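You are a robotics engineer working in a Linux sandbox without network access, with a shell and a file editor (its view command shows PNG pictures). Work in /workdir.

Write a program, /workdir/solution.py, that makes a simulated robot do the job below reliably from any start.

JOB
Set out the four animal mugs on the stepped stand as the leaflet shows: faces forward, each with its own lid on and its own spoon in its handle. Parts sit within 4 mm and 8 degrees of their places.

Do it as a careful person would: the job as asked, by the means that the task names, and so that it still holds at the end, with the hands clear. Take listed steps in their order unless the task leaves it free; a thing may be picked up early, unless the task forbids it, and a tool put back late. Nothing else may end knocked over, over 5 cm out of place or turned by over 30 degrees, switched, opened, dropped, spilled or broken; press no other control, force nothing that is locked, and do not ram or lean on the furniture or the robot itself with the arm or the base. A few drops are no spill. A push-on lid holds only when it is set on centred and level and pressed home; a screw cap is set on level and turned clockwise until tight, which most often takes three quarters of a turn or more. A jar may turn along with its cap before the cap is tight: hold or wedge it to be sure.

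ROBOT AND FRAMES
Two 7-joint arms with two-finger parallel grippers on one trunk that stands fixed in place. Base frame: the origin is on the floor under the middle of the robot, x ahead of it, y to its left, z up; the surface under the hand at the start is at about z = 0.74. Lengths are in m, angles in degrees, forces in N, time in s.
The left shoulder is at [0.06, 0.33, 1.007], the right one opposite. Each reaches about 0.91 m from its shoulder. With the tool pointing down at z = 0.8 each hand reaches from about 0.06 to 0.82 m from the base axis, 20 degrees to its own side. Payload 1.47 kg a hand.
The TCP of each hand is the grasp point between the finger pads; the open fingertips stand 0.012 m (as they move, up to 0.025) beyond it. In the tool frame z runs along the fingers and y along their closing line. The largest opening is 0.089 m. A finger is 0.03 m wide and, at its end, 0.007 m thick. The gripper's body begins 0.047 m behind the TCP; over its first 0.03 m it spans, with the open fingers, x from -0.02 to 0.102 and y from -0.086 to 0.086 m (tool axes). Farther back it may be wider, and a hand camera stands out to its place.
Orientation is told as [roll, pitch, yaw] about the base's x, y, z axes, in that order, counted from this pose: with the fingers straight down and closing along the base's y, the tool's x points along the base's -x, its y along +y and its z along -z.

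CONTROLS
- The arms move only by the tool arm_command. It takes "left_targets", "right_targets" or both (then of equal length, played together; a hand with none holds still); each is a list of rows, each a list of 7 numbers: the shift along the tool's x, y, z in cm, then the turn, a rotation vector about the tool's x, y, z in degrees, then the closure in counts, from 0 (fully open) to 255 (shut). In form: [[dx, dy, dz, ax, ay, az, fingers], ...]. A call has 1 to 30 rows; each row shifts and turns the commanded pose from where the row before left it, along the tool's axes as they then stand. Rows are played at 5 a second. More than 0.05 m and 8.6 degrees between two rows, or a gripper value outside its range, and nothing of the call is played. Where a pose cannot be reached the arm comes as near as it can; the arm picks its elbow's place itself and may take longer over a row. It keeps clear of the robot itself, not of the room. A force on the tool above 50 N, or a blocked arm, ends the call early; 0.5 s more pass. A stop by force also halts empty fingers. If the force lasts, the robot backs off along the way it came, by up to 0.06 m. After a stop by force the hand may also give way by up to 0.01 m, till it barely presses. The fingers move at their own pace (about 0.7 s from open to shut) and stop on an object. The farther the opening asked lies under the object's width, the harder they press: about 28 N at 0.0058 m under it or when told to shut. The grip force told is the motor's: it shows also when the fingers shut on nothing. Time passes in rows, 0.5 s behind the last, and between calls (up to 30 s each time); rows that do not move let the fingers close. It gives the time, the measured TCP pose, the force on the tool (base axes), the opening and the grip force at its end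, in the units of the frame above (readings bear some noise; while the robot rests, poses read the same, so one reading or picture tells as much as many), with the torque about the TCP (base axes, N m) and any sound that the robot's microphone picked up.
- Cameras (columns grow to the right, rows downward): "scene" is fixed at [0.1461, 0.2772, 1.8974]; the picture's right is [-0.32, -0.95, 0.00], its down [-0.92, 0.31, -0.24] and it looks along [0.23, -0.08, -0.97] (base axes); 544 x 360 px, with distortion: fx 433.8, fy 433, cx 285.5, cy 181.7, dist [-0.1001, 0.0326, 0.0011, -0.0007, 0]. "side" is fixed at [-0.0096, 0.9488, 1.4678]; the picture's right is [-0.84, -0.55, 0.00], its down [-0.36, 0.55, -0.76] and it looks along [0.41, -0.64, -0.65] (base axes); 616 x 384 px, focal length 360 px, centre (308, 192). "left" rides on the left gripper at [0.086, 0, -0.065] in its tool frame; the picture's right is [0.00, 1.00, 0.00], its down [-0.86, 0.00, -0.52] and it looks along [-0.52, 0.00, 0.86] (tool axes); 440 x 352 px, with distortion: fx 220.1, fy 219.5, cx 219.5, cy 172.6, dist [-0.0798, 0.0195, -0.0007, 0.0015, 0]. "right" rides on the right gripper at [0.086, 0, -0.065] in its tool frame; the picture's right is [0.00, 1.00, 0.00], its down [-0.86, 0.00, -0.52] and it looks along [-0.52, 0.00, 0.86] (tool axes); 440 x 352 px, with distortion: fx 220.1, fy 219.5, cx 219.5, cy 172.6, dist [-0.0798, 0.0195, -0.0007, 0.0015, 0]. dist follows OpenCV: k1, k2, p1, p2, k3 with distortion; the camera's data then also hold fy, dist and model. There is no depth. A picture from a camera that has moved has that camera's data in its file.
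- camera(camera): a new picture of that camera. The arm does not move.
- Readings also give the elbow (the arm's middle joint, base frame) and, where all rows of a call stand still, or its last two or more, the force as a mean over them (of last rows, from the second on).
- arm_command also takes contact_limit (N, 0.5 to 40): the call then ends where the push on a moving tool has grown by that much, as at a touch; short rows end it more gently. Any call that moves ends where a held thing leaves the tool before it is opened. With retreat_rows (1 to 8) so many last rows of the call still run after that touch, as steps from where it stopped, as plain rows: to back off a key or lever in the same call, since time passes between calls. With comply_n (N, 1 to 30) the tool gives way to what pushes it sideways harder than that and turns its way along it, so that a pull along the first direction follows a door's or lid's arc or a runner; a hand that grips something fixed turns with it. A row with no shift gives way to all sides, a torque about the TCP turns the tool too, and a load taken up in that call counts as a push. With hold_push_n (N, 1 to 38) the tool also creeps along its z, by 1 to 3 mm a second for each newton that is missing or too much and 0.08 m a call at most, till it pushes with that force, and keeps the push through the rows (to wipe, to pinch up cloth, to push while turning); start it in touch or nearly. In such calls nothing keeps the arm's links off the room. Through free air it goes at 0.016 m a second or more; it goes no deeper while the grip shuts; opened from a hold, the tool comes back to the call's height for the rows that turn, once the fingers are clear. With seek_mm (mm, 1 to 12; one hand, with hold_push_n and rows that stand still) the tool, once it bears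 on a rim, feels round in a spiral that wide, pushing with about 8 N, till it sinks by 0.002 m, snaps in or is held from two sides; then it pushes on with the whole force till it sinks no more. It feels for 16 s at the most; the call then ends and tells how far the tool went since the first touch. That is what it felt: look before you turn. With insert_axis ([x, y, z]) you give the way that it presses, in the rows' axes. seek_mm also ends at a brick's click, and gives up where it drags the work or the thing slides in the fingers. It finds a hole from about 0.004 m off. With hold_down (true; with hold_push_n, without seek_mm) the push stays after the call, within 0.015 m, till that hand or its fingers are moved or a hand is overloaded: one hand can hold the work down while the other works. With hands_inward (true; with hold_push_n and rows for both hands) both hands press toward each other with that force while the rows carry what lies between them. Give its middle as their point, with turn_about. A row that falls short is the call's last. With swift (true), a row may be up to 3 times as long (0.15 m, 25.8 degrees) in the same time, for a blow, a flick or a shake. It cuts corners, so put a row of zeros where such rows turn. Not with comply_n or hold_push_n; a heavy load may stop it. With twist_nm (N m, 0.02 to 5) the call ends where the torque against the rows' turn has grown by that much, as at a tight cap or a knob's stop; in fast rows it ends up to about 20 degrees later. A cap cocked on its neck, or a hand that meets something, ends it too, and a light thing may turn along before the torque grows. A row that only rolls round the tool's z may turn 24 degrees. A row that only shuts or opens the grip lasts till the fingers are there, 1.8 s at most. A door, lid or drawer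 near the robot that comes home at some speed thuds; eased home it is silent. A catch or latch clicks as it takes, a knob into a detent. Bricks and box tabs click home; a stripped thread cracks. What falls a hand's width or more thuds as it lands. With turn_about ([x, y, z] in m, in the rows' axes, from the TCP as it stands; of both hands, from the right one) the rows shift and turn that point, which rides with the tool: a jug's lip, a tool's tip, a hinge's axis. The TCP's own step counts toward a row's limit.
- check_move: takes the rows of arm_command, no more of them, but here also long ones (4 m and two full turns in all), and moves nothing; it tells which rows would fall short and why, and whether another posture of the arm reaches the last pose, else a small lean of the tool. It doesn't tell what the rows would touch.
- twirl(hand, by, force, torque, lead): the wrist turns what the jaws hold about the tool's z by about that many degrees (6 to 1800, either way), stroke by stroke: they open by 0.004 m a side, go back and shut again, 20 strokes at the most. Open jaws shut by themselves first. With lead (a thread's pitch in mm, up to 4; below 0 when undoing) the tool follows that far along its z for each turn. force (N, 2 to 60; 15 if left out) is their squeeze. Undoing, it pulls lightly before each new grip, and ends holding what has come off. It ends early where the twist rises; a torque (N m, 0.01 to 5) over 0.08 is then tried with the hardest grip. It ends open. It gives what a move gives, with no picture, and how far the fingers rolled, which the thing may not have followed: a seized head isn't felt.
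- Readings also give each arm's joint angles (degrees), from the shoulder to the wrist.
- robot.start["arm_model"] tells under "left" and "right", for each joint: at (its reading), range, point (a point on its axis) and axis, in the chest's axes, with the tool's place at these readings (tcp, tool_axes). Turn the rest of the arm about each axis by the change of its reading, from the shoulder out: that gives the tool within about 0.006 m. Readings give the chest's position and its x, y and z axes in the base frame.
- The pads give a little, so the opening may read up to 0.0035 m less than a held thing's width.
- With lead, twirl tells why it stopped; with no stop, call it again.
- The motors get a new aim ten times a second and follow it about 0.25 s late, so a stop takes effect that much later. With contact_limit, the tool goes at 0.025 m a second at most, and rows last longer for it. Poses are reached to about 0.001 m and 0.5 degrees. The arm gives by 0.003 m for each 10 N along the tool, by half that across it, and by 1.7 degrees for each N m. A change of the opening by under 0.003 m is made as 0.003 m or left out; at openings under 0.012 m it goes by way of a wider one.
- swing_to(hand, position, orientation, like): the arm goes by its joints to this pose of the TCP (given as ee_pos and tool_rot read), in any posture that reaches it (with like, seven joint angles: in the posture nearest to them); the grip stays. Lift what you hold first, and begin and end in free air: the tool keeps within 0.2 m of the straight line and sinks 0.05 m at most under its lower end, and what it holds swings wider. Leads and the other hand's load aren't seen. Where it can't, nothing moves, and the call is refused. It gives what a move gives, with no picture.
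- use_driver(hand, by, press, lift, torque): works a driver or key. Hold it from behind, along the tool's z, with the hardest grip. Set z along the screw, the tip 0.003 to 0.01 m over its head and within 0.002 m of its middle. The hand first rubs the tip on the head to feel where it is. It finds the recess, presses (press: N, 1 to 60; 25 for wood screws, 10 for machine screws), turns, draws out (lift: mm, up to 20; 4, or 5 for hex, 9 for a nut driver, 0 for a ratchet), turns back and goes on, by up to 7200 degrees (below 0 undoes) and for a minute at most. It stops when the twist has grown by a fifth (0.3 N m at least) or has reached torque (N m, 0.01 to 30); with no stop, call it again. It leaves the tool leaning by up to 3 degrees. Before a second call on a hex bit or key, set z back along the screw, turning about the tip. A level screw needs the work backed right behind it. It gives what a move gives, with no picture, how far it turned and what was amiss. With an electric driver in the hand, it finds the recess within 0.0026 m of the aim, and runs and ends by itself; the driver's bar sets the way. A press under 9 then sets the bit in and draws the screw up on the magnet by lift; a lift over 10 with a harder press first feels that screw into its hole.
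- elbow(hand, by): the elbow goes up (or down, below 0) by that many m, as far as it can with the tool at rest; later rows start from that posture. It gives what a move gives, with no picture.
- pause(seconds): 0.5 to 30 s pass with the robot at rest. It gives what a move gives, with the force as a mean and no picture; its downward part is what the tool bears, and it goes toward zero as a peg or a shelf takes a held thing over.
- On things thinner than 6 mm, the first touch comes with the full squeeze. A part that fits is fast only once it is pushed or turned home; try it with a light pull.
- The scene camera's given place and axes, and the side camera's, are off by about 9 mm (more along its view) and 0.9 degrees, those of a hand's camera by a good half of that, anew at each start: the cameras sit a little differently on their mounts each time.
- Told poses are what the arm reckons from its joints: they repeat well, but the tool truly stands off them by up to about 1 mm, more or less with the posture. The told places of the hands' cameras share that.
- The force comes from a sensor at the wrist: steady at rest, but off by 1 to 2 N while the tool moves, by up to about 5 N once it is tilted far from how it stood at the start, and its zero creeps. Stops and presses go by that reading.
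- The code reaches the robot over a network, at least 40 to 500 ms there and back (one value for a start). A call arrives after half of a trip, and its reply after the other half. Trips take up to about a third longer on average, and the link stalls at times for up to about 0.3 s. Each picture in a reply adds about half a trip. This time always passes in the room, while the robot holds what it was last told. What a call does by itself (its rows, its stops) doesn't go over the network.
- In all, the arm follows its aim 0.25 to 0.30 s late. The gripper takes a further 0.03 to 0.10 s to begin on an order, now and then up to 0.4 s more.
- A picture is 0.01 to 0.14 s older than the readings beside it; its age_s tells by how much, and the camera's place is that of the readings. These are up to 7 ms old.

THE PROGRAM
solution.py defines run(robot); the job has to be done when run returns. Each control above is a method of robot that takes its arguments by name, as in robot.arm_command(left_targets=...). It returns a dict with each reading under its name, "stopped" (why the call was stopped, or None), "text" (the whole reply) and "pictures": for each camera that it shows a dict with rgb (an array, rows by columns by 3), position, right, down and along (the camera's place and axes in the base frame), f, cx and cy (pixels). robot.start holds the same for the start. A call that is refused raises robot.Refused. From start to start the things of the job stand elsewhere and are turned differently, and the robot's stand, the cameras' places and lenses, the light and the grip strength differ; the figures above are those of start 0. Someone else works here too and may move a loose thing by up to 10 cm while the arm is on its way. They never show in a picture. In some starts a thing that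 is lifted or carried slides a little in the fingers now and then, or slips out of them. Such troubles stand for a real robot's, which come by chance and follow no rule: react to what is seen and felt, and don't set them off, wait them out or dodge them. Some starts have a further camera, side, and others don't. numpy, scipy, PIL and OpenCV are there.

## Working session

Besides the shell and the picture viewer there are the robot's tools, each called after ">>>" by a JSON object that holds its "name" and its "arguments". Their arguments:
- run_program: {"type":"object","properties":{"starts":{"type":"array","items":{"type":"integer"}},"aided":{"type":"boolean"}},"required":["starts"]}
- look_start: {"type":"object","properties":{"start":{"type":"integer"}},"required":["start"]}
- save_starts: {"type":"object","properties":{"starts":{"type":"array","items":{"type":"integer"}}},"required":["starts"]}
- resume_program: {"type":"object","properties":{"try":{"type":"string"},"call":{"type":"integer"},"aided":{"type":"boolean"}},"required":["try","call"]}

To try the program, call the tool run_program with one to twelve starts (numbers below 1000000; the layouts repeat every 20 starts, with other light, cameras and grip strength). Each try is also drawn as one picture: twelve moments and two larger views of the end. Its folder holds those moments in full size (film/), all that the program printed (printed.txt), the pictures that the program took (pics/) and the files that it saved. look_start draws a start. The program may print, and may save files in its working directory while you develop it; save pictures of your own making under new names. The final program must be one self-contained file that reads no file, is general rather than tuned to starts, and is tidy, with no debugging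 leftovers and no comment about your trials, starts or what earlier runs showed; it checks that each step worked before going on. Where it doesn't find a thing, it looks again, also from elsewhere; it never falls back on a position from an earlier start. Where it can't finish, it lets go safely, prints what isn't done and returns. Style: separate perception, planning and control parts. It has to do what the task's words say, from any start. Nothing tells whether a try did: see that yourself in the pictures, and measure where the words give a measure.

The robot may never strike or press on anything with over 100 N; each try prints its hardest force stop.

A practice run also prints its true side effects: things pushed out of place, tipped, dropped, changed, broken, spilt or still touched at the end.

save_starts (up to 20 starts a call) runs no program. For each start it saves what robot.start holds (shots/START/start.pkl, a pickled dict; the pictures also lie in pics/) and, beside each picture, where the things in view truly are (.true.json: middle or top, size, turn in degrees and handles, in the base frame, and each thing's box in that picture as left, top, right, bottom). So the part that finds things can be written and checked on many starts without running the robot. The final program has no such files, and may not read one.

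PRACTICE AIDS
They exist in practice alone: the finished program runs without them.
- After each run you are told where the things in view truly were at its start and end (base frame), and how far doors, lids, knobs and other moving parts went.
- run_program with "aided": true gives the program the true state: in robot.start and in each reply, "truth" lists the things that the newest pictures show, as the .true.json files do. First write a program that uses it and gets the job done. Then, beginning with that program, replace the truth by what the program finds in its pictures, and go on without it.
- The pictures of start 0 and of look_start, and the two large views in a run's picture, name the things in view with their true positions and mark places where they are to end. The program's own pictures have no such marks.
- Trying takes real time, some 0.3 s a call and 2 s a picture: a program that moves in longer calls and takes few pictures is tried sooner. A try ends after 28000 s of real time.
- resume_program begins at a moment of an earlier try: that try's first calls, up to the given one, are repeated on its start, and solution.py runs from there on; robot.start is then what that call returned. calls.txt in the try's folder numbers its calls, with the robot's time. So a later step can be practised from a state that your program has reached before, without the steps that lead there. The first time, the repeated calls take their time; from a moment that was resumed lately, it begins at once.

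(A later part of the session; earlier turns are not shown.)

```bash
cd /workdir && cat dev_wrap.py truthworld.py ed.py pv.py
```

```text
# ---------------- development logging (not part of the final program) ----------------
import pickle, sys, time, traceback, builtins
np.set_printoptions(precision=1,suppress=True,linewidth=200)
_out=open('dev.txt','w')
def log(*a): builtins.print(*a,file=_out,flush=True)
def print(*a): builtins.print(*a); log('PRINT',*a)
def _six(T): return np.r_[1000*T[:3,3],np.degrees(rotvec_of(T))]
def _stack():
    f=sys._getframe(2); names=[]; part=None
    while f:
        n=f.f_code.co_name
        if n in('overlook','comb','survey','find_again','study_lid','study_spoon','review','reach_for','watch','set_down','put_back','move','set_out','verify','lift'): names.append(n)
        if n=='set_out': part=f.f_locals.get('part')
        f=f.f_back
    return (str(part).replace(' ','_')+':' if part else '')+'/'.join(n for n in names[::-1] if n!='set_out')
class Rec:
    def __init__(s,robot):
        s.robot=robot; s.start=robot.start; s.Refused=robot.Refused; s.log=[]; s.truth={}; s.last=robot.start; s.n=0; s.note(robot.start); s.job=None; s.fresh=[]
    def note(s,r):
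        for t in r.get('truth',[]) or []: s.truth[t['name']]=t
    def __getattr__(s,name):
        def f(**k):
            try: r=getattr(s.robot,name)(**k)
            except s.Refused as e: s.n+=1; log('  REFUSED',s.n,_stack(),str(e)[:150]); raise
            s.n+=1; s.note(r)
            if name=='camera':
                pic=dict(r['pictures'][k['camera']]); pic['rgb']=cv2.imencode('.png',pic['rgb'])[1]; s.fresh=[t['name'] for t in r.get('truth',[]) or []]
                s.log.append(dict(tag=_stack(),side=k['camera'],pic=pic,truth=dict(s.truth),fresh=s.fresh,call=s.n,read={a:b for a,b in s.last.items() if a not in('pictures','text','truth','arm_model')},
                    aim=s.job.rig.hands[k['camera']].aim,belief={(t.kind,t.animal):t.pose for t in s.job.world.things},mounts={a:(c.mount,c.wood,c.calibrated) for a,c in s.job.rig.perception.cameras.items()}))
            else:
                s.last=r
                if r['stopped'] and not ('as much as was asked' in r['stopped'] and 'set_down' in _stack()): log('  STOP',s.n,_stack(),r['stopped'][:200])
            return r
        return f
    def err(s,thing):
        ts=[t for n,t in s.truth.items() if NAMES.get(n)==(thing.kind,thing.animal)]
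        if not ts or thing.pose is None: return ''
        P=thing.pose
        if thing.kind=='spoon': P=P@shift(z=.055); P=upright(P[0,3],P[1,3],P[2,3]-.055,yaw_of(P))
        e=_six(inverse(truth_pose(ts[0]))@P); return f"err{e[[0,1,2,5]]}"+(f" TILT{ts[0]['tilt']}" if ts[0]['tilt']>2 else '')+('' if ts[0]['name'] in s.fresh else ' (old)')
R=None
def _wrap(cls,name,after):
    orig=getattr(cls,name)
    def f(self,*a,**k):
        pre=[x.pose if isinstance(x,Thing) else None for x in a]
        try: r=orig(self,*a,**k)
        except Setback as e:
            if name in('move','study','survey'): log(f'  SETBACK {name} n{R.n} p{len(R.log)-1}:',e)
            raise
        after(self,r,pre,*a,**k); return r
    setattr(cls,name,f)
_m=[0]
def _refine(self,r,pre,*a,**k): _m[0]=r
_wrap(Perception,'refine',_refine)
def _at(): return f'n{R.n} p{len(R.log)-1}'
_wrap(Perception,'measure',lambda s,r,pre,views,t,doubts=None: log(f"  {_at()} measure {t} {'ok' if r else 'FAIL'} m{_m[0]:.2f} d{_six(inverse(pre[1])@t.pose)[[0,1,5]]} {R.err(t)}"))
def _shows(s,r,pre,views,t):
    if views and sys._getframe(2).f_code.co_name not in('measure','<genexpr>') or 'review' in _stack(): log(f"  {_at()} shows {t} {'ok' if r else 'FAIL'} m{s.match(views,t,0.003):.2f}"+(f" g{glaze_share(views,t,s.world.known()):.2f}" if t.animal else '')+f" {R.err(t)}"+(' review' if 'review' in _stack() else ''))
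_wrap(Perception,'shows',_shows)
_ms=mark_strengths
def mark_strengths(*a):
    r=_ms(*a); log(f"  {_at()} marks {a[1]}",[round(float(x),2) for x in r]); return r
_choose=Perception.choose
def _choose2(s,views,t,peaks,*a,**k):
    r=_choose(s,views,t,peaks,*a,**k); log(f"  {_at()} choose {t}",[round(float(p[0]),2) for p in peaks[:3]],f"m{s.match(best_views(views,t,5),t):.2f}" if r else 'none'); return r
Perception.choose=_choose2
_wrap(Perception,'measure_held',lambda s,r,pre,view,t,tool: log(f"  {_at()} held {t} m{s.match([view],t):.2f} d{_six(inverse(pre[1])@t.pose)} togoal{_six(inverse(s.world.goal_of(t))@t.pose)} {R.err(t)}"))
_wrap(Perception,'find_missing',lambda s,r,pre,views,around=None: log(f"  {_at()} find_missing({len(views)}) still missing:",[str(t) for t in s.world.things if t.pose is None]))
_wrap(Planner,'transfer',lambda s,r,pre,part,goal,h: log(f"{part} {r.side} grasp{np.round(Rotation.from_matrix((r.grasp.tool@FINGERS_DOWN)[:3,:3]).as_euler('xyz',degrees=True))} cost{r.cost:.1f}"+(' RELAY' if r.goal is not goal else ''),'t',R.last['t']))
def _survey(s,r,pre):
    log('survey',_at(),'glare',{k:round(float(v),2) for k,v in s.rig.glare.items()},[_six(c.mount) for c in s.perception.cameras.values()])
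    log('   ',' | '.join(f"{t} {R.err(t).replace(' (old)','')}" for t in s.world.things if R.err(t)))
_wrap(Scout,'survey',_survey)
_wrap(Scout,'study',lambda *a: None)
_wrap(Scout,'find_again',lambda s,r,pre,t,spot: log(f"  {_at()} FIND_AGAIN {t}",'NOT FOUND' if t.pose is None else f"d{_six(inverse(pre[0])@t.pose)} {R.err(t)}"))
_wrap(Handler,'move',lambda s,r,pre,t,goal: log(f"  {_at()} placed {t} togoal{_six(inverse(s.world.goal_of(t))@t.pose)[[0,1,2,5]]}"))
_wrap(Rig,'look_at',lambda s,r,pre,*a: r or log(f'  {_at()} NOVIEW',_stack()))
_init=Job.__init__
def _init2(self,robot): _init(self,robot); robot.job=self
Job.__init__=_init2
_run=run
def run(robot):
    global R
    R=Rec(robot); t0=time.process_time()
    try: _run(R)
    except Exception: print(traceback.format_exc())
    log('end',_at(),'t',R.last['t'],'cpu',round(time.process_time()-t0))
    if R.truth:
        P=truth_poses(R.truth.values()); w=World([])
        for t in w.things: t.pose=P.get((t.kind,t.animal))
        log('TRUE',' | '.join(f"{t} {_six(inverse(w.goal_of(t))@t.pose)[[0,1,2,5]]}" for t in w.parts))
    pickle.dump((robot.start,R.log),open('log.pkl','wb'))
# development helpers: truth -> poses
NAMES={'pink china spoon':('spoon','bunny'),'green china spoon':('spoon','frog'),'orange china spoon':('spoon','fox'),'grey china spoon':('spoon','koala'),
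 'stepped mug stand':('stand',None),'spoon block':('block',None),'mug display leaflet':('leaflet',None)}
for _a in ANIMALS:
    for _k in ('mug','lid'): NAMES[f'{_a} {_k}']=(_k,_a)
def truth_pose(t):
    kind=NAMES[t['name']][0]; c=t['centre']; T=upright(c[0],c[1],t['foot_top_z'][0],t['yaw']*DEG)
    if kind=='mug': T=T@shift(x=-0.0175)
    if kind=='leaflet': T=T@shift(y=-0.0965)
    return T
def truth_poses(things): return {NAMES[t['name']]:truth_pose(t) for t in things if t['name'] in NAMES}
def sub(path, old, new):
    path={'A':'src/a_geometry.py','B':'src/b_perception.py','C':'src/c_planning.py','D':'src/d_control.py','E':'src/e_job.py'}.get(path,path)
    s=open('/workdir/'+path).read()
    assert s.count(old)==1, (path, old, s.count(old))
    open('/workdir/'+path,'w').write(s.replace(old,new))
def between(path,a,b):
    path={'A':'src/a_geometry.py','B':'src/b_perception.py','C':'src/c_planning.py','D':'src/d_control.py','E':'src/e_job.py'}.get(path,path)
    s=open('/workdir/'+path).read(); i=s.index(a); return s[i:s.index(b,i+1)] if b else s[i:]
from data import *
import sys,time,os
exe('src/a_geometry.py','src/b_perception.py','src/c_planning.py','truthworld.py')
import __main__ as M
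globals().update({k:v for k,v in M.__dict__.items() if not k.startswith('__')})
def mkview(e,cams): 
    v=M.View(cams[e['side']],e['pic'],e['read'][e['side']+'_grip_width']); v.e=e; return v
def tworld(e):
    w=M.World([]); P=M.truth_poses(e['truth'].values())
    for t in w.things: t.pose=P.get((t.kind,t.animal))
    return w
def draw(v,things,others=(),scale=3,crop=None,gain=1.2,mask=True,spacing=2.5):
    rgb=v.rgb*gain
    if mask: rgb=rgb+(1-v.free[...,None])*np.array([0,0,50])
    im=cv2.resize(rgb.clip(0,255).astype(np.uint8)[:,:,::-1],None,fx=scale,fy=scale,interpolation=cv2.INTER_CUBIC)
    for t in things:
        P,n=M.outline(v,t,others,spacing)
        if len(P):
            for u in v.project(M.carry(t.pose,P)): cv2.circle(im,(int(round((u[0]+.5)*scale-.5)),int(round((u[1]+.5)*scale-.5))),1 if scale>2 else 0,(255,255,0),-1)
    if crop is not None:
        c,h=crop; c=v.project(c); c=np.clip(np.round(c),h,np.array(v.rgb.shape[1::-1])-h).astype(int); im=im[(c[1]-h)*scale:(c[1]+h)*scale,(c[0]-h)*scale:(c[0]+h)*scale]
    return np.ascontiguousarray(im)
def six(T): return np.r_[1000*T[:3,3],np.degrees(M.rotvec_of(T))]
def cams_of(d):
    m=pickle.load(open('mounts.pkl','rb'))[d]; cams={}
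    for s,(mount,wood) in m.items():
        c=cams[s]=M.Camera(); c.mount=mount; c.wood=wood; c.calibrated=True
    return cams
def part_of(w,e): a,k=e['tag'].split('_')[:2]; return w.part(k,a)
def run_dir(s): return sorted(glob.glob(f'runs/*_start{s}'))[-1]
_LL={}
def entry(s,i):
    d=run_dir(s) if not isinstance(s,str) else s
    if d not in _LL: _LL.clear(); _LL[d]=pickle.load(open(d+'/log.pkl','rb'))[1]
    e=dict(_LL[d][i]); e['pic']=dict(e['pic']); e['pic']['rgb']=cv2.imdecode(e['pic']['rgb'],1); e['i']=i; e['final_mounts']=_LL[d][-1]['mounts']; return e
def view_of(e):
    cams={}
    for s,(m,w,c) in e['final_mounts'].items():
        k=cams[s]=M.Camera(); k.mount=m; k.wood=w; k.calibrated=True
    return mkview(e,cams)
def bworld(e):
    w=M.World([])
    for t in w.things: t.pose=e['belief'].get((t.kind,t.animal))
    return w
def tagpart(w,e): a,k=e['tag'].split(':')[0].split('_'); return w.part(k,a)
```

>>> {"name": "run_program", "arguments": {"starts": [212,213,214,215,216,217,218,219,222,223], "aided": true}}

```text
start 212: the program ran to its end; ended at 661 s after 417 calls; force stops 0; side effects: none; picture: runs/014_start212/film.png
truly, at the start (base frame, m): stepped mug stand middle [0.383, 0.203, 0.773], turned -91.0 degrees; bunny mug middle [0.402, 0.49, 0.776], turned -4.0 degrees; bunny lid middle [0.579, 0.117, 0.762], turned 85.0 degrees; pink china spoon middle [0.489, -0.064, 0.803], turned -90.0 degrees; frog mug middle [0.441, 0.669, 0.776], turned -127.0 degrees; frog lid middle [0.26, -0.142, 0.758], turned 80.0 degrees; green china spoon middle [0.489, -0.168, 0.803], turned -90.0 degrees; fox mug middle [0.565, 0.481, 0.776], turned 13.0 degrees; fox lid middle [0.375, -0.151, 0.758], turned -130.0 degrees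; orange china spoon middle [0.489, -0.116, 0.803], turned -90.0 degrees; koala mug middle [0.25, 0.695, 0.776], turned 78.0 degrees; koala lid middle [0.371, -0.026, 0.758], turned -79.0 degrees; grey china spoon middle [0.489, -0.012, 0.803], turned -90.0 degrees; spoon block middle [0.49, -0.09, 0.758], turned -90.0 degrees; mug display leaflet middle [0.761, 0.272, 0.873], turned -85.0 degrees
truly, at the end (base frame, m): stepped mug stand middle [0.383, 0.203, 0.773], turned -91.0 degrees; bunny mug middle [0.446, 0.278, 0.838], turned -92.0 degrees; bunny lid middle [0.447, 0.297, 0.889], turned -93.0 degrees; pink china spoon middle [0.445, 0.231, 0.877], turned -91.0 degrees; frog mug middle [0.443, 0.124, 0.838], turned -92.0 degrees; frog lid middle [0.443, 0.141, 0.885], turned -93.0 degrees; green china spoon middle [0.441, 0.077, 0.877], turned -92.0 degrees; fox mug middle [0.331, 0.281, 0.8], turned -91.0 degrees; fox lid middle [0.332, 0.299, 0.847], turned -91.0 degrees; orange china spoon middle [0.331, 0.234, 0.839], turned -91.0 degrees; koala mug middle [0.327, 0.126, 0.8], turned -90.0 degrees; koala lid middle [0.328, 0.144, 0.847], turned -90.0 degrees; grey china spoon middle [0.327, 0.079, 0.839], turned -91.0 degrees; red glass pane middle [0.355, -0.645, 0.794], turned -90.0 degrees; red glass pane middle [0.355, -0.725, 0.794], turned -90.0 degrees; red glass pane middle [0.355, -0.805, 0.794], turned -90.0 degrees
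All parts are in their places.

start 213: the program ran to its end; ended at 889 s after 494 calls; force stops 0; side effects: none; picture: runs/014_start213/film.png
truly, at the start (base frame, m): stepped mug stand middle [0.461, 0.162, 0.773], turned 5.0 degrees; bunny mug middle [0.382, 0.485, 0.776], turned -103.0 degrees; bunny lid middle [0.432, -0.278, 0.762], turned -4.0 degrees; pink china spoon middle [0.57, -0.121, 0.803], turned -97.0 degrees; frog mug middle [0.533, 0.581, 0.776], turned 126.0 degrees; frog lid middle [0.317, -0.037, 0.758], turned -89.0 degrees; green china spoon middle [0.557, -0.224, 0.803], turned -97.0 degrees; fox mug middle [0.532, 0.421, 0.776], turned 88.0 degrees; fox lid middle [0.38, -0.165, 0.758], turned -86.0 degrees; orange china spoon middle [0.564, -0.173, 0.803], turned -97.0 degrees; koala mug middle [0.385, 0.662, 0.776], turned 132.0 degrees; koala lid middle [0.449, -0.058, 0.758], turned 108.0 degrees; grey china spoon middle [0.576, -0.069, 0.803], turned -97.0 degrees; spoon block middle [0.568, -0.147, 0.758], turned -97.0 degrees
truly, at the end (base frame, m): stepped mug stand middle [0.461, 0.162, 0.773], turned 5.0 degrees; bunny mug middle [0.38, 0.215, 0.838], turned 5.0 degrees; bunny lid middle [0.363, 0.215, 0.889], turned 5.0 degrees; pink china spoon middle [0.426, 0.22, 0.877], turned 4.0 degrees; frog mug middle [0.535, 0.228, 0.838], turned 7.0 degrees; frog lid middle [0.517, 0.227, 0.885], turned 7.0 degrees; green china spoon middle [0.58, 0.233, 0.877], turned 5.0 degrees; fox mug middle [0.39, 0.101, 0.8], turned 4.0 degrees; fox lid middle [0.373, 0.1, 0.847], turned 3.0 degrees; orange china spoon middle [0.436, 0.104, 0.839], turned 5.0 degrees; koala mug middle [0.544, 0.114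, 0.8], turned 5.0 degrees; koala lid middle [0.528, 0.114, 0.847], turned 5.0 degrees; grey china spoon middle [0.591, 0.118, 0.839], turned 6.0 degrees; red glass pane middle [0.405, -0.695, 0.794], turned -90.0 degrees; teal glass pane middle [0.505, -0.695, 0.794], turned -90.0 degrees
All parts are in their places.

start 214: the program ran to its end; ended at 690 s after 410 calls; force stops 0; side effects: none; picture: runs/014_start214/film.png
truly, at the start (base frame, m): stepped mug stand middle [0.482, 0.203, 0.773], turned -94.0 degrees; bunny mug middle [0.296, 0.429, 0.776], turned 165.0 degrees; bunny lid middle [0.416, -0.273, 0.762], turned -81.0 degrees; pink china spoon middle [0.517, -0.075, 0.803], turned -73.0 degrees; frog mug middle [0.424, 0.715, 0.776], turned 131.0 degrees; frog lid middle [0.275, -0.013, 0.758], turned -74.0 degrees; green china spoon middle [0.547, -0.174, 0.803], turned -73.0 degrees; fox mug middle [0.602, 0.457, 0.776], turned 77.0 degrees; fox lid middle [0.288, -0.271, 0.758], turned -98.0 degrees; orange china spoon middle [0.532, -0.125, 0.803], turned -73.0 degrees; koala mug middle [0.457, 0.509, 0.776], turned 164.0 degrees; koala lid middle [0.401, -0.03, 0.758], turned -74.0 degrees; grey china spoon middle [0.502, -0.025, 0.803], turned -73.0 degrees; spoon block middle [0.526, -0.099, 0.758], turned -73.0 degrees
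truly, at the end (base frame, m): stepped mug stand middle [0.482, 0.203, 0.773], turned -94.0 degrees; bunny mug middle [0.547, 0.277, 0.838], turned -94.0 degrees; bunny lid middle [0.548, 0.294, 0.889], turned -94.0 degrees; pink china spoon middle [0.544, 0.23, 0.877], turned -94.0 degrees; frog mug middle [0.537, 0.122, 0.838], turned -94.0 degrees; frog lid middle [0.539, 0.14, 0.885], turned -94.0 degrees; green china spoon middle [0.534, 0.076, 0.877], turned -94.0 degrees; fox mug middle [0.433, 0.284, 0.8], turned -94.0 degrees; fox lid middle [0.435, 0.302, 0.847], turned -95.0 degrees; orange china spoon middle [0.429, 0.237, 0.839], turned -95.0 degrees; koala mug middle [0.421, 0.129, 0.8], turned -95.0 degrees; koala lid middle [0.423, 0.146, 0.847], turned -95.0 degrees; grey china spoon middle [0.417, 0.082, 0.839], turned -94.0 degrees; red glass pane middle [0.355, -0.645, 0.794], turned -90.0 degrees; red glass pane middle [0.355, -0.725, 0.794], turned -90.0 degrees; pane rack middle [0.405, -0.725, 0.751], turned -90.0 degrees
All parts are in their places.

start 215: the program ran to its end; ended at 630 s after 427 calls; force stops 0; side effects: none; picture: runs/014_start215/film.png
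truly, at the start (base frame, m): stepped mug stand middle [0.429, 0.178, 0.773], turned -7.0 degrees; bunny mug middle [0.315, 0.397, 0.776], turned -124.0 degrees; bunny lid middle [0.305, -0.311, 0.762], turned 85.0 degrees; pink china spoon middle [0.473, -0.098, 0.803], turned -88.0 degrees; frog mug middle [0.434, 0.596, 0.776], turned -100.0 degrees; frog lid middle [0.589, -0.133, 0.758], turned 111.0 degrees; green china spoon middle [0.477, -0.202, 0.803], turned -88.0 degrees; fox mug middle [0.506, 0.387, 0.776], turned -175.0 degrees; fox lid middle [0.37, -0.141, 0.758], turned 30.0 degrees; orange china spoon middle [0.475, -0.15, 0.803], turned -88.0 degrees; koala mug middle [0.293, 0.602, 0.776], turned 109.0 degrees; koala lid middle [0.281, -0.02, 0.758], turned 177.0 degrees; grey china spoon middle [0.472, -0.046, 0.803], turned -88.0 degrees; spoon block middle [0.476, -0.124, 0.758], turned -88.0 degrees; mug display leaflet middle [0.711, 0.174, 0.873], turned -92.0 degrees
truly, at the end (base frame, m): stepped mug stand middle [0.429, 0.178, 0.773], turned -7.0 degrees; bunny mug middle [0.359, 0.248, 0.838], turned -6.0 degrees; bunny lid middle [0.34, 0.25, 0.889], turned -6.0 degrees; pink china spoon middle [0.406, 0.243, 0.877], turned -5.0 degrees; frog mug middle [0.513, 0.23, 0.838], turned -7.0 degrees; frog lid middle [0.495, 0.233, 0.885], turned -8.0 degrees; green china spoon middle [0.559, 0.224, 0.877], turned -7.0 degrees; fox mug middle [0.346, 0.134, 0.8], turned -7.0 degrees; fox lid middle [0.329, 0.137, 0.847], turned -7.0 degrees; orange china spoon middle [0.392, 0.128, 0.839], turned -6.0 degrees; koala mug middle [0.499, 0.115, 0.8], turned -7.0 degrees; koala lid middle [0.482, 0.117, 0.847], turned -7.0 degrees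; grey china spoon middle [0.546, 0.109, 0.839], turned -6.0 degrees; red glass pane middle [0.355, -0.695, 0.794], turned -90.0 degrees; red glass pane middle [0.355, -0.775, 0.794], turned -90.0 degrees; teal glass pane middle [0.455, -0.695, 0.794], turned -90.0 degrees
All parts are in their places.

start 216: the program ran to its end; ended at 799 s after 417 calls; force stops 0; side effects: none; picture: runs/014_start216/film.png
truly, at the start (base frame, m): stepped mug stand middle [0.401, 0.299, 0.773], turned -80.0 degrees; bunny mug middle [0.608, 0.572, 0.776], turned -175.0 degrees; bunny lid middle [0.446, -0.076, 0.762], turned -76.0 degrees; pink china spoon middle [0.609, 0.099, 0.803], turned -100.0 degrees; frog mug middle [0.515, 0.734, 0.776], turned 31.0 degrees; frog lid middle [0.408, 0.058, 0.758], turned -10.0 degrees; green china spoon middle [0.591, -0.004, 0.803], turned -100.0 degrees; fox mug middle [0.635, 0.359, 0.776], turned -18.0 degrees; fox lid middle [0.32, -0.094, 0.758], turned -79.0 degrees; orange china spoon middle [0.6, 0.048, 0.803], turned -100.0 degrees; koala mug middle [0.384, 0.581, 0.776], turned 151.0 degrees; koala lid middle [0.432, -0.203, 0.758], turned 18.0 degrees; grey china spoon middle [0.619, 0.15, 0.803], turned -100.0 degrees; spoon block middle [0.606, 0.073, 0.758], turned -100.0 degrees
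truly, at the end (base frame, m): stepped mug stand middle [0.401, 0.299, 0.773], turned -80.0 degrees; bunny mug middle [0.446, 0.385, 0.838], turned -81.0 degrees; bunny lid middle [0.443, 0.402, 0.889], turned -82.0 degrees; pink china spoon middle [0.453, 0.34, 0.877], turned -81.0 degrees; frog mug middle [0.472, 0.233, 0.838], turned -80.0 degrees; frog lid middle [0.469, 0.251, 0.885], turned -81.0 degrees; green china spoon middle [0.479, 0.187, 0.877], turned -81.0 degrees; fox mug middle [0.334, 0.365, 0.8], turned -82.0 degrees; fox lid middle [0.331, 0.383, 0.847], turned -81.0 degrees; orange china spoon middle [0.341, 0.319, 0.839], turned -81.0 degrees; koala mug middle [0.359, 0.212, 0.8], turned -81.0 degrees; koala lid middle [0.357, 0.231, 0.847], turned -81.0 degrees; grey china spoon middle [0.367, 0.166, 0.839], turned -81.0 degrees; red glass pane middle [0.405, -0.675, 0.794], turned -90.0 degrees; red glass pane middle [0.405, -0.595, 0.794], turned -90.0 degrees; red glass pane middle [0.405, -0.755, 0.794], turned -90.0 degrees
All parts are in their places.

start 217: the program ran to its end; ended at 762 s after 449 calls; force stops 0; side effects: none; picture: runs/014_start217/film.png
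truly, at the start (base frame, m): stepped mug stand middle [0.485, 0.21, 0.773], turned -90.0 degrees; bunny mug middle [0.392, 0.476, 0.776], turned -20.0 degrees; bunny lid middle [0.491, -0.144, 0.762], turned -101.0 degrees; pink china spoon middle [0.584, -0.066, 0.803], turned -88.0 degrees; frog mug middle [0.632, 0.673, 0.776], turned 73.0 degrees; frog lid middle [0.515, -0.302, 0.758], turned -109.0 degrees; green china spoon middle [0.588, -0.17, 0.803], turned -88.0 degrees; fox mug middle [0.549, 0.492, 0.776], turned -123.0 degrees; fox lid middle [0.384, -0.268, 0.758], turned -126.0 degrees; orange china spoon middle [0.586, -0.118, 0.803], turned -88.0 degrees; koala mug middle [0.432, 0.639, 0.776], turned -50.0 degrees; koala lid middle [0.473, -0.03, 0.758], turned -77.0 degrees; grey china spoon middle [0.583, -0.014, 0.803], turned -88.0 degrees; mug display leaflet middle [0.767, 0.2, 0.873], turned -85.0 degrees; spoon block middle [0.587, -0.092, 0.758], turned -88.0 degrees
truly, at the end (base frame, m): stepped mug stand middle [0.485, 0.21, 0.773], turned -90.0 degrees; bunny mug middle [0.545, 0.287, 0.838], turned -91.0 degrees; bunny lid middle [0.546, 0.304, 0.889], turned -91.0 degrees; pink china spoon middle [0.545, 0.24, 0.877], turned -91.0 degrees; frog mug middle [0.545, 0.133, 0.838], turned -90.0 degrees; frog lid middle [0.546, 0.15, 0.885], turned -91.0 degrees; green china spoon middle [0.545, 0.087, 0.877], turned -90.0 degrees; fox mug middle [0.431, 0.289, 0.8], turned -90.0 degrees; fox lid middle [0.43, 0.307, 0.847], turned -90.0 degrees; orange china spoon middle [0.43, 0.243, 0.839], turned -90.0 degrees; koala mug middle [0.43, 0.133, 0.8], turned -90.0 degrees; koala lid middle [0.431, 0.151, 0.847], turned -90.0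 degrees; grey china spoon middle [0.43, 0.086, 0.839], turned -90.0 degrees
All parts are in their places.

start 218: the program ran to its end; ended at 616 s after 414 calls; force stops 0; side effects: none; picture: runs/014_start218/film.png
truly, at the start (base frame, m): stepped mug stand middle [0.38, 0.202, 0.773], turned -87.0 degrees; bunny mug middle [0.316, 0.457, 0.776], turned -99.0 degrees; bunny lid middle [0.577, 0.252, 0.762], turned -3.0 degrees; pink china spoon middle [0.449, -0.058, 0.803], turned -78.0 degrees; frog mug middle [0.53, 0.625, 0.776], turned -155.0 degrees; frog lid middle [0.282, -0.245, 0.758], turned 52.0 degrees; green china spoon middle [0.471, -0.16, 0.803], turned -78.0 degrees; fox mug middle [0.452, 0.473, 0.776], turned -146.0 degrees; fox lid middle [0.572, -0.167, 0.758], turned 112.0 degrees; orange china spoon middle [0.46, -0.109, 0.803], turned -78.0 degrees; koala mug middle [0.305, 0.658, 0.776], turned 121.0 degrees; koala lid middle [0.307, -0.058, 0.758], turned 67.0 degrees; grey china spoon middle [0.438, -0.007, 0.803], turned -78.0 degrees; spoon block middle [0.456, -0.083, 0.758], turned -78.0 degrees
truly, at the end (base frame, m): stepped mug stand middle [0.38, 0.202, 0.773], turned -87.0 degrees; bunny mug middle [0.436, 0.282, 0.838], turned -86.0 degrees; bunny lid middle [0.436, 0.3, 0.889], turned -87.0 degrees; pink china spoon middle [0.44, 0.236, 0.877], turned -87.0 degrees; frog mug middle [0.444, 0.127, 0.838], turned -88.0 degrees; frog lid middle [0.444, 0.144, 0.885], turned -89.0 degrees; green china spoon middle [0.446, 0.08, 0.877], turned -88.0 degrees; fox mug middle [0.322, 0.278, 0.8], turned -87.0 degrees; fox lid middle [0.32, 0.296, 0.847], turned -86.0 degrees; orange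 china spoon middle [0.324, 0.231, 0.839], turned -87.0 degrees; koala mug middle [0.33, 0.12, 0.8], turned -87.0 degrees; koala lid middle [0.33, 0.138, 0.847], turned -87.0 degrees; grey china spoon middle [0.333, 0.074, 0.839], turned -87.0 degrees; red glass pane middle [0.355, -0.645, 0.794], turned -90.0 degrees; red glass pane middle [0.355, -0.725, 0.794], turned -90.0 degrees; teal glass pane middle [0.455, -0.645, 0.794], turned -90.0 degrees
All parts are in their places.

start 219: the program ran to its end; ended at 614 s after 417 calls; force stops 0; side effects: none; picture: runs/014_start219/film.png
truly, at the start (base frame, m): stepped mug stand middle [0.397, 0.163, 0.773], turned -89.0 degrees; bunny mug middle [0.379, 0.442, 0.776], turned 69.0 degrees; bunny lid middle [0.434, -0.22, 0.762], turned -104.0 degrees; pink china spoon middle [0.559, -0.022, 0.803], turned -89.0 degrees; frog mug middle [0.464, 0.603, 0.776], turned -50.0 degrees; frog lid middle [0.326, -0.06, 0.758], turned -111.0 degrees; green china spoon middle [0.561, -0.126, 0.803], turned -89.0 degrees; fox mug middle [0.555, 0.435, 0.776], turned -44.0 degrees; fox lid middle [0.322, -0.202, 0.758], turned 99.0 degrees; orange china spoon middle [0.56, -0.074, 0.803], turned -89.0 degrees; koala mug middle [0.319, 0.597, 0.776], turned 84.0 degrees; koala lid middle [0.463, -0.102, 0.758], turned -73.0 degrees; grey china spoon middle [0.558, 0.03, 0.803], turned -89.0 degrees; spoon block middle [0.561, -0.048, 0.758], turned -89.0 degrees; mug display leaflet middle [0.74, -0.026, 0.873], turned -89.0 degrees
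truly, at the end (base frame, m): stepped mug stand middle [0.397, 0.163, 0.773], turned -89.0 degrees; bunny mug middle [0.457, 0.242, 0.838], turned -90.0 degrees; bunny lid middle [0.457, 0.26, 0.889], turned -91.0 degrees; pink china spoon middle [0.456, 0.196, 0.877], turned -90.0 degrees; frog mug middle [0.459, 0.086, 0.838], turned -90.0 degrees; frog lid middle [0.46, 0.104, 0.885], turned -91.0 degrees; green china spoon middle [0.459, 0.039, 0.877], turned -90.0 degrees; fox mug middle [0.341, 0.24, 0.8], turned -90.0 degrees; fox lid middle [0.341, 0.257, 0.847], turned -88.0 degrees; orange china spoon middle [0.342, 0.193, 0.839], turned -89.0 degrees; koala mug middle [0.344, 0.084, 0.8], turned -90.0 degrees; koala lid middle [0.344, 0.103, 0.847], turned -90.0 degrees; grey china spoon middle [0.344, 0.038, 0.839], turned -89.0 degrees; red glass pane middle [0.405, -0.695, 0.794], turned -90.0 degrees; red glass pane middle [0.405, -0.775, 0.794], turned -90.0 degrees; red glass pane middle [0.405, -0.855, 0.794], turned -90.0 degrees
All parts are in their places.

start 222: the program ran to its end; ended at 762 s after 426 calls; force stops 0; side effects: none; picture: runs/014_start222/film.png
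truly, at the start (base frame, m): stepped mug stand middle [0.377, 0.2, 0.773], turned -92.0 degrees; bunny mug middle [0.307, 0.455, 0.776], turned -7.0 degrees; bunny lid middle [0.403, -0.236, 0.762], turned -95.0 degrees; pink china spoon middle [0.546, -0.092, 0.803], turned -82.0 degrees; frog mug middle [0.455, 0.688, 0.776], turned -66.0 degrees; frog lid middle [0.28, -0.033, 0.758], turned -92.0 degrees; green china spoon middle [0.56, -0.195, 0.803], turned -82.0 degrees; fox mug middle [0.452, 0.469, 0.776], turned -110.0 degrees; fox lid middle [0.39, -0.125, 0.758], turned -117.0 degrees; orange china spoon middle [0.553, -0.144, 0.803], turned -82.0 degrees; koala mug middle [0.301, 0.628, 0.776], turned 108.0 degrees; koala lid middle [0.581, 0.08, 0.758], turned -161.0 degrees; grey china spoon middle [0.539, -0.041, 0.803], turned -82.0 degrees; mug display leaflet middle [0.765, 0.182, 0.873], turned -90.0 degrees; spoon block middle [0.551, -0.118, 0.758], turned -82.0 degrees
truly, at the end (base frame, m): stepped mug stand middle [0.377, 0.2, 0.773], turned -92.0 degrees; bunny mug middle [0.439, 0.276, 0.838], turned -92.0 degrees; bunny lid middle [0.44, 0.294, 0.889], turned -93.0 degrees; pink china spoon middle [0.437, 0.23, 0.877], turned -93.0 degrees; frog mug middle [0.435, 0.12, 0.838], turned -92.0 degrees; frog lid middle [0.436, 0.137, 0.885], turned -93.0 degrees; green china spoon middle [0.434, 0.073, 0.877], turned -92.0 degrees; fox mug middle [0.326, 0.28, 0.8], turned -91.0 degrees; fox lid middle [0.327, 0.299, 0.847], turned -92.0 degrees; orange china spoon middle [0.324, 0.234, 0.839], turned -92.0 degrees; koala mug middle [0.32, 0.123, 0.8], turned -93.0 degrees; koala lid middle [0.321, 0.14, 0.847], turned -93.0 degrees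; grey china spoon middle [0.318, 0.076, 0.839], turned -92.0 degrees; red glass pane middle [0.355, -0.645, 0.794], turned -90.0 degrees; red glass pane middle [0.355, -0.725, 0.794], turned -90.0 degrees; teal glass pane middle [0.455, -0.645, 0.794], turned -90.0 degrees
All parts are in their places.

start 223: the program ran to its end; ended at 709 s after 412 calls; force stops 0; side effects: none; picture: runs/014_start223/film.png
truly, at the start (base frame, m): stepped mug stand middle [0.385, 0.16, 0.773], turned -90.0 degrees; bunny mug middle [0.273, 0.386, 0.776], turned -94.0 degrees; bunny lid middle [0.573, 0.027, 0.762], turned -43.0 degrees; pink china spoon middle [0.452, -0.098, 0.803], turned -101.0 degrees; frog mug middle [0.444, 0.543, 0.776], turned -53.0 degrees; frog lid middle [0.323, -0.111, 0.758], turned -35.0 degrees; green china spoon middle [0.432, -0.2, 0.803], turned -101.0 degrees; fox mug middle [0.583, 0.392, 0.776], turned 39.0 degrees; fox lid middle [0.563, -0.089, 0.758], turned -5.0 degrees; orange china spoon middle [0.442, -0.149, 0.803], turned -101.0 degrees; koala mug middle [0.295, 0.539, 0.776], turned 64.0 degrees; koala lid middle [0.298, -0.252, 0.758], turned -117.0 degrees; grey china spoon middle [0.461, -0.047, 0.803], turned -101.0 degrees; spoon block middle [0.448, -0.123, 0.758], turned -101.0 degrees; mug display leaflet middle [0.754, 0.071, 0.873], turned -92.0 degrees
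truly, at the end (base frame, m): stepped mug stand middle [0.385, 0.16, 0.773], turned -90.0 degrees; bunny mug middle [0.446, 0.237, 0.838], turned -90.0 degrees; bunny lid middle [0.446, 0.254, 0.889], turned -90.0 degrees; pink china spoon middle [0.447, 0.19, 0.877], turned -90.0 degrees; frog mug middle [0.445, 0.081, 0.838], turned -90.0 degrees; frog lid middle [0.445, 0.099, 0.885], turned -91.0 degrees; green china spoon middle [0.444, 0.035, 0.877], turned -90.0 degrees; fox mug middle [0.33, 0.237, 0.8], turned -90.0 degrees; fox lid middle [0.331, 0.256, 0.847], turned -91.0 degrees; orange china spoon middle [0.33, 0.191, 0.839], turned -91.0 degrees; koala mug middle [0.329, 0.082, 0.8], turned -90.0 degrees; koala lid middle [0.329, 0.098, 0.847], turned -89.0 degrees; grey china spoon middle [0.329, 0.035, 0.839], turned -90.0 degrees; red glass pane middle [0.355, -0.695, 0.794], turned -90.0 degrees; red glass pane middle [0.355, -0.775, 0.794], turned -90.0 degrees; red glass pane middle [0.355, -0.855, 0.794], turned -90.0 degrees
All parts are in their places.
```

```bash
cd /workdir && python odd.py 014
```

```text
== runs/014_start212
 n71 p18 measure frog mug FAIL m0.07 d[ 0. -0. 0.] err[ 35. -65.9 -0. -3.2]
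 SETBACK move n71 p18: the frog mug is not where it was
 n77 p20 measure frog mug FAIL m0.04 d[ 0. -0. 0.] err[ 35. -65.9 -0. -3.2]
 n77 p20 FIND_AGAIN frog mug d[-38.3 64.7 0. -0. -0. 3.3] err[ 0.4 0.8 -0. 0.1]
 n283 p67 held fox lid m0.56 d[ 0.8 0.1 -3. -0.2 1.2 -4.9] togoal[ 0.2 0.2 42.2 -0.2 1.3 -5.1] err[ 1.3 0.3 -0.8 -0.1]
  TRUE worst: ['bunny mug [ 1.4  2.   0.  -1. ]']
== runs/014_start213
 n297 p69 measure frog mug FAIL m0.12 d[ 0. 0. -0.] err[-0.2 1. 0. 0. ]
 n303 p70 measure block FAIL m0.25 d[-0. 0. -0.] err[ 0.1 0.5 -0. 0.3]
 STOP 304 frog_spoon:move/put_back stopped in row 21 (right hand): the force on the tool changed by as much as was asked; the commanded pose now lies on the row's line, as far along as the t
 SETBACK move n308 p70: the frog spoon is not where it was
 n315 p72 shows frog spoon ok m0.42 g0.60 err[-1.5 -1.3 1. -0.7] TILT3
 n315 p72 FIND_AGAIN frog spoon d[ 0. 0. 0. -0. -0. 0.] err[-1.5 -1.3 1. -0.7] TILT3
 n318 p73 shows frog spoon ok m0.54 g0.76 err[-2.2 -2.8 1. -1.1] TILT3
 n323 p74 shows block FAIL m0.26 err[ 0.4 -0.3 -0. -0.1]
 SETBACK move n323 p74: the block is not where it was
 n330 p76 FIND_AGAIN block d[-0.5 1. -0. 0. 0. -0. ] err[-0.1 0.7 -0. -0.1]
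 n333 p77 shows frog spoon ok m0.53 g0.77 err[-2.3 -2.7 1. -1. ] TILT3
 n348 p80 held frog spoon m-0.07 d[-0. 0. 0. 0. 0. 0.] togoal[-0.6 0.1 78.2 -0. 0.2 -0.2] err[-1.3 1.2 1.2 -0.2] TILT3
 n348 p80 measure frog mug FAIL m0.13 d[ 0. 0. -0.] err[-0.2 1. 0. 0. ]
 n354 p81 held frog spoon m-0.05 d[ 0. -0. 0. -0. -0. -0.] togoal[ -61.6 -453.2 4.2 1.2 -1.5 -102.1] err[-1.6 1.5 1.2 -0.1] TILT3
 n358 p82 held frog spoon m-0.01 d[ 0. 0. -0. -0. -0. -0.] togoal[ -62.1 -451.8 -73.7 1.2 -1.5 -102.1] err[-1.9 0.8 0.3 -0.1] TILT3
 SETBACK move n361 p82: the frog mug is not where it was
 n371 p84 FIND_AGAIN frog mug d[ 0. 0. 0. -0. 0. -0.] err[-0.2 1. 0. 0. ]
 n374 p85 shows frog spoon ok m0.52 g0.75 err[-3.1 -1.3 1. -0.8] TILT3
 n389 p88 held frog spoon m0.26 d[ 0. -0.9 -0.4 -0.4 0. 0. ] togoal[-0.4 -1.3 77.7 -0.4 0.2 -0.2] err[-3.1 0.4 -0.3 -0.1] TILT3
 n400 p90 shows frog mug ok m0.38 g0.82 err[-1.1 2. 0. -2. ]
 n446 p100 held koala spoon m0.44 d[ 0. -1.1 3.5 -0.5 -0. 0. ] togoal[ 0.3 -0.7 81.9 -0.3 -0.1 -0. ] err[-1. 0.6 2.9 0.2]
 n450 p101 held koala spoon m0.17 d[-0. 0.8 -0. 0.3 0. 0. ] togoal[ 0.3 0.3 2.7 0.1 0.2 -0. ] err[-0.8 0.2 3.7 0.2]
 n478 p107 held fox spoon m0.21 d[ 0. 0.2 0.7 0.1 0. -0. ] togoal[ 0.4 -0.3 2.7 0.3 0.1 0. ] err[-0.3 0.2 3.7 -0.6]
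 n491 p110 shows frog lid ok m0.46 g0.96 err[ 0.8 2.3 0. -1.6] review
 n491 p110 shows frog mug ok m0.32 g0.82 err[-1.1 2. 0. -2. ] review
 n491 p110 shows frog lid ok m0.46 g0.96 err[ 0.8 2.3 0. -1.6] review
  TRUE worst: []
== runs/014_start214
 n65 p17 measure block ok m0.46 d[ 0.3 -0.9 -0.2] err[-0.2 -2.8 -0. -0.5]
 n80 p20 held frog mug m0.61 d[-1.9 -0.6 -6.2 0.2 3. 0.2] togoal[-1.3 -1.1 23.7 0.1 2.9 0.5] err[-2.1 -1.2 3.7 -0.3] TILT3
 n182 p44 measure frog lid ok m0.34 d[ 0. 0.6 15.4] err[-0.2 -0.7 0. 16.4]
 n185 p45 measure frog lid ok m0.41 d[ 0.2 -0.4 -11.8] err[ 0.1 -1. 0. 4.6]
 n277 p64 held fox lid m0.57 d[ 0.4 -0.7 -1.5 -0. 1.2 -3.5] togoal[ 1. -0.7 44.4 -0.1 1.1 -3.5] err[ 0.2 -1.4 0.4 0.4]
  TRUE worst: []
== runs/014_start215
 n106 p26 held bunny mug m0.58 d[-0.4 0.3 0.1 1.4 1.1 -1.1] togoal[-0.3 -0.1 0.9 1.1 0.9 -0.9] err[ 0.5 -0.5 0.9 -2.7]
  TRUE worst: []
== runs/014_start216
  glare [0.05, 0.0]
 n82 p20 held frog mug m0.63 d[ -2.4 0.3 -10.9 -0. 3.5 -0.1] togoal[-1.9 1. 19.5 -0.2 3.4 0.2] err[-2.4 -0.4 4.5 -0.4] TILT4
 n101 p25 held bunny mug m0.59 d[-1.1 -0.5 -1.9 0.5 1.7 -3.5] togoal[-1.2 -0.1 28.6 0.5 1.7 -3.4] err[-1.2 -0.4 2.6 0.1]
 n161 p39 measure frog lid FAIL m0.02 d[0. 0. 0.] err[ 86.5 32.4 0. -174.7]
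 SETBACK study n161 p39: the frog lid is not where it was
 n167 p41 measure frog lid FAIL m-0.00 d[0. 0. 0.] err[ 86.5 32.4 0. -174.7]
 n167 p41 FIND_AGAIN frog lid d[89.4 24.2 -0. -0. 0. -5.7] err[ -0.3 0.1 0. 179.6]
 n286 p67 held fox lid m0.56 d[ 0.3 -0.3 -1.6 -0. 1.7 4.5] togoal[ 0.2 0.1 43.7 0.1 1.7 4.3] err[ 0.3 -0.7 0.7 0.5]
 n415 p95 shows bunny lid ok m0.50 g0.95 err[-0.6 2.4 0. 0.5] review
  TRUE worst: []
== runs/014_start217
 n188 p46 held frog lid m0.53 d[ 0.7 0.3 0.3 -0.3 -0.9 -0.7] togoal[-0.9 0.2 45.1 0. 2.5 0.5] err[-1.3 -0.4 2.1 0.3] TILT3
 n232 p54 held bunny lid m0.55 d[-0.3 -0.3 -2. 0.3 -0.2 3.8] togoal[-0. -0.6 0.4 0.3 -0.1 3.9] err[ 0.3 -0.2 0.4 0.9]
  TRUE worst: []
== runs/014_start218
 n352 p78 shows koala spoon ok m0.48 g0.67 err[ 0.5 -3.1 -0. 0.3]
 n394 p87 held fox spoon m0.53 d[ 0. -0.4 3.5 0.3 -0. -0. ] togoal[ 0.6 -0.8 81.8 0.3 -0.2 0.2] err[0.5 0.3 2.8 0.4]
  TRUE worst: []
== runs/014_start219
 n101 p25 held bunny mug m0.56 d[-0.9 -0.5 -3.1 -0.1 1.9 0.2] togoal[-0.5 -0.4 27.2 -0.1 1.6 0.4] err[-1.6 -1.3 2.2 0.2]
 n282 p63 held fox lid m0.59 d[ 0.4 -0.7 -1.3 -1.2 0.4 3.1] togoal[-0.6 -0.2 43.5 -1.2 0.5 3.3] err[ 0.8 -0.4 0.5 -1. ]
 n369 p81 held koala spoon m0.37 d[-0. -1.1 -3.2 -0.4 0. 0. ] togoal[ 0.1 -0.9 74.8 -0.2 -0.1 0.2] err[-0.7 0.8 -3.2 0.2]
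  TRUE worst: []
== runs/014_start222
  glare [0.05, 0.05]
 STOP 73 frog_mug:move/reach_for stopped in row 2 (left hand): the force on the tool changed by as much as was asked; the commanded pose now lies on the row's line, as far along as the tool 
 n75 p19 measure frog mug FAIL m0.03 d[0. 0. 0.] err[73. 52.8 -0. -1.4]
 SETBACK move n77 p19: the frog mug is not where it was
 n83 p21 measure frog mug FAIL m0.03 d[0. 0. 0.] err[73. 52.8 -0. -1.4]
 n83 p21 FIND_AGAIN frog mug d[-72. -55.1 -0. -0. -0. 1.8] err[-0.4 -0.5 -0. 0.4]
 n291 p67 held fox lid m0.56 d[ 0.6 -0.1 -1.3 -0.6 -0.3 -4.3] togoal[ 0.8 -0.7 43.8 -0.7 -0.4 -4.5] err[ 0.3 -0.2 -0.2 -0.1]
  TRUE worst: []
== runs/014_start223
  glare [0.0, 0.06]
 n109 p27 measure bunny mug ok m0.51 d[-0.1 1. 2.6] err[ 0.1 0. -0. 2.8]
 n149 p36 held fox mug m0.60 d[-0.8 0.9 -7.7 1.5 1.7 1.8] togoal[-0.9 0.1 22.4 1.4 1.8 2. ] err[-0.7 1.3 3.4 -0. ]
 n179 p43 held frog lid m0.52 d[ 0.1 -0.2 -1.5 -0.1 1.3 5.7] togoal[ 0. -0.2 43.5 0. 1.3 5.5] err[ 0.3 -0.9 0.5 0.4]
 n209 p50 held bunny lid m0.64 d[ 0.1 -0.3 -2.1 0.3 0. 4. ] togoal[ 0.2 -0.6 42.8 0.2 0.1 3.8] err[ 0. -0.7 0.8 0.2]
 n278 p64 held fox lid m0.53 d[-0.2 -1. -2.2 -0.7 1.3 -4.3] togoal[ 0.6 -1.4 43.2 -0.8 1.4 -4.4] err[-0.7 -1. 0.2 0.5]
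  TRUE worst: []
```

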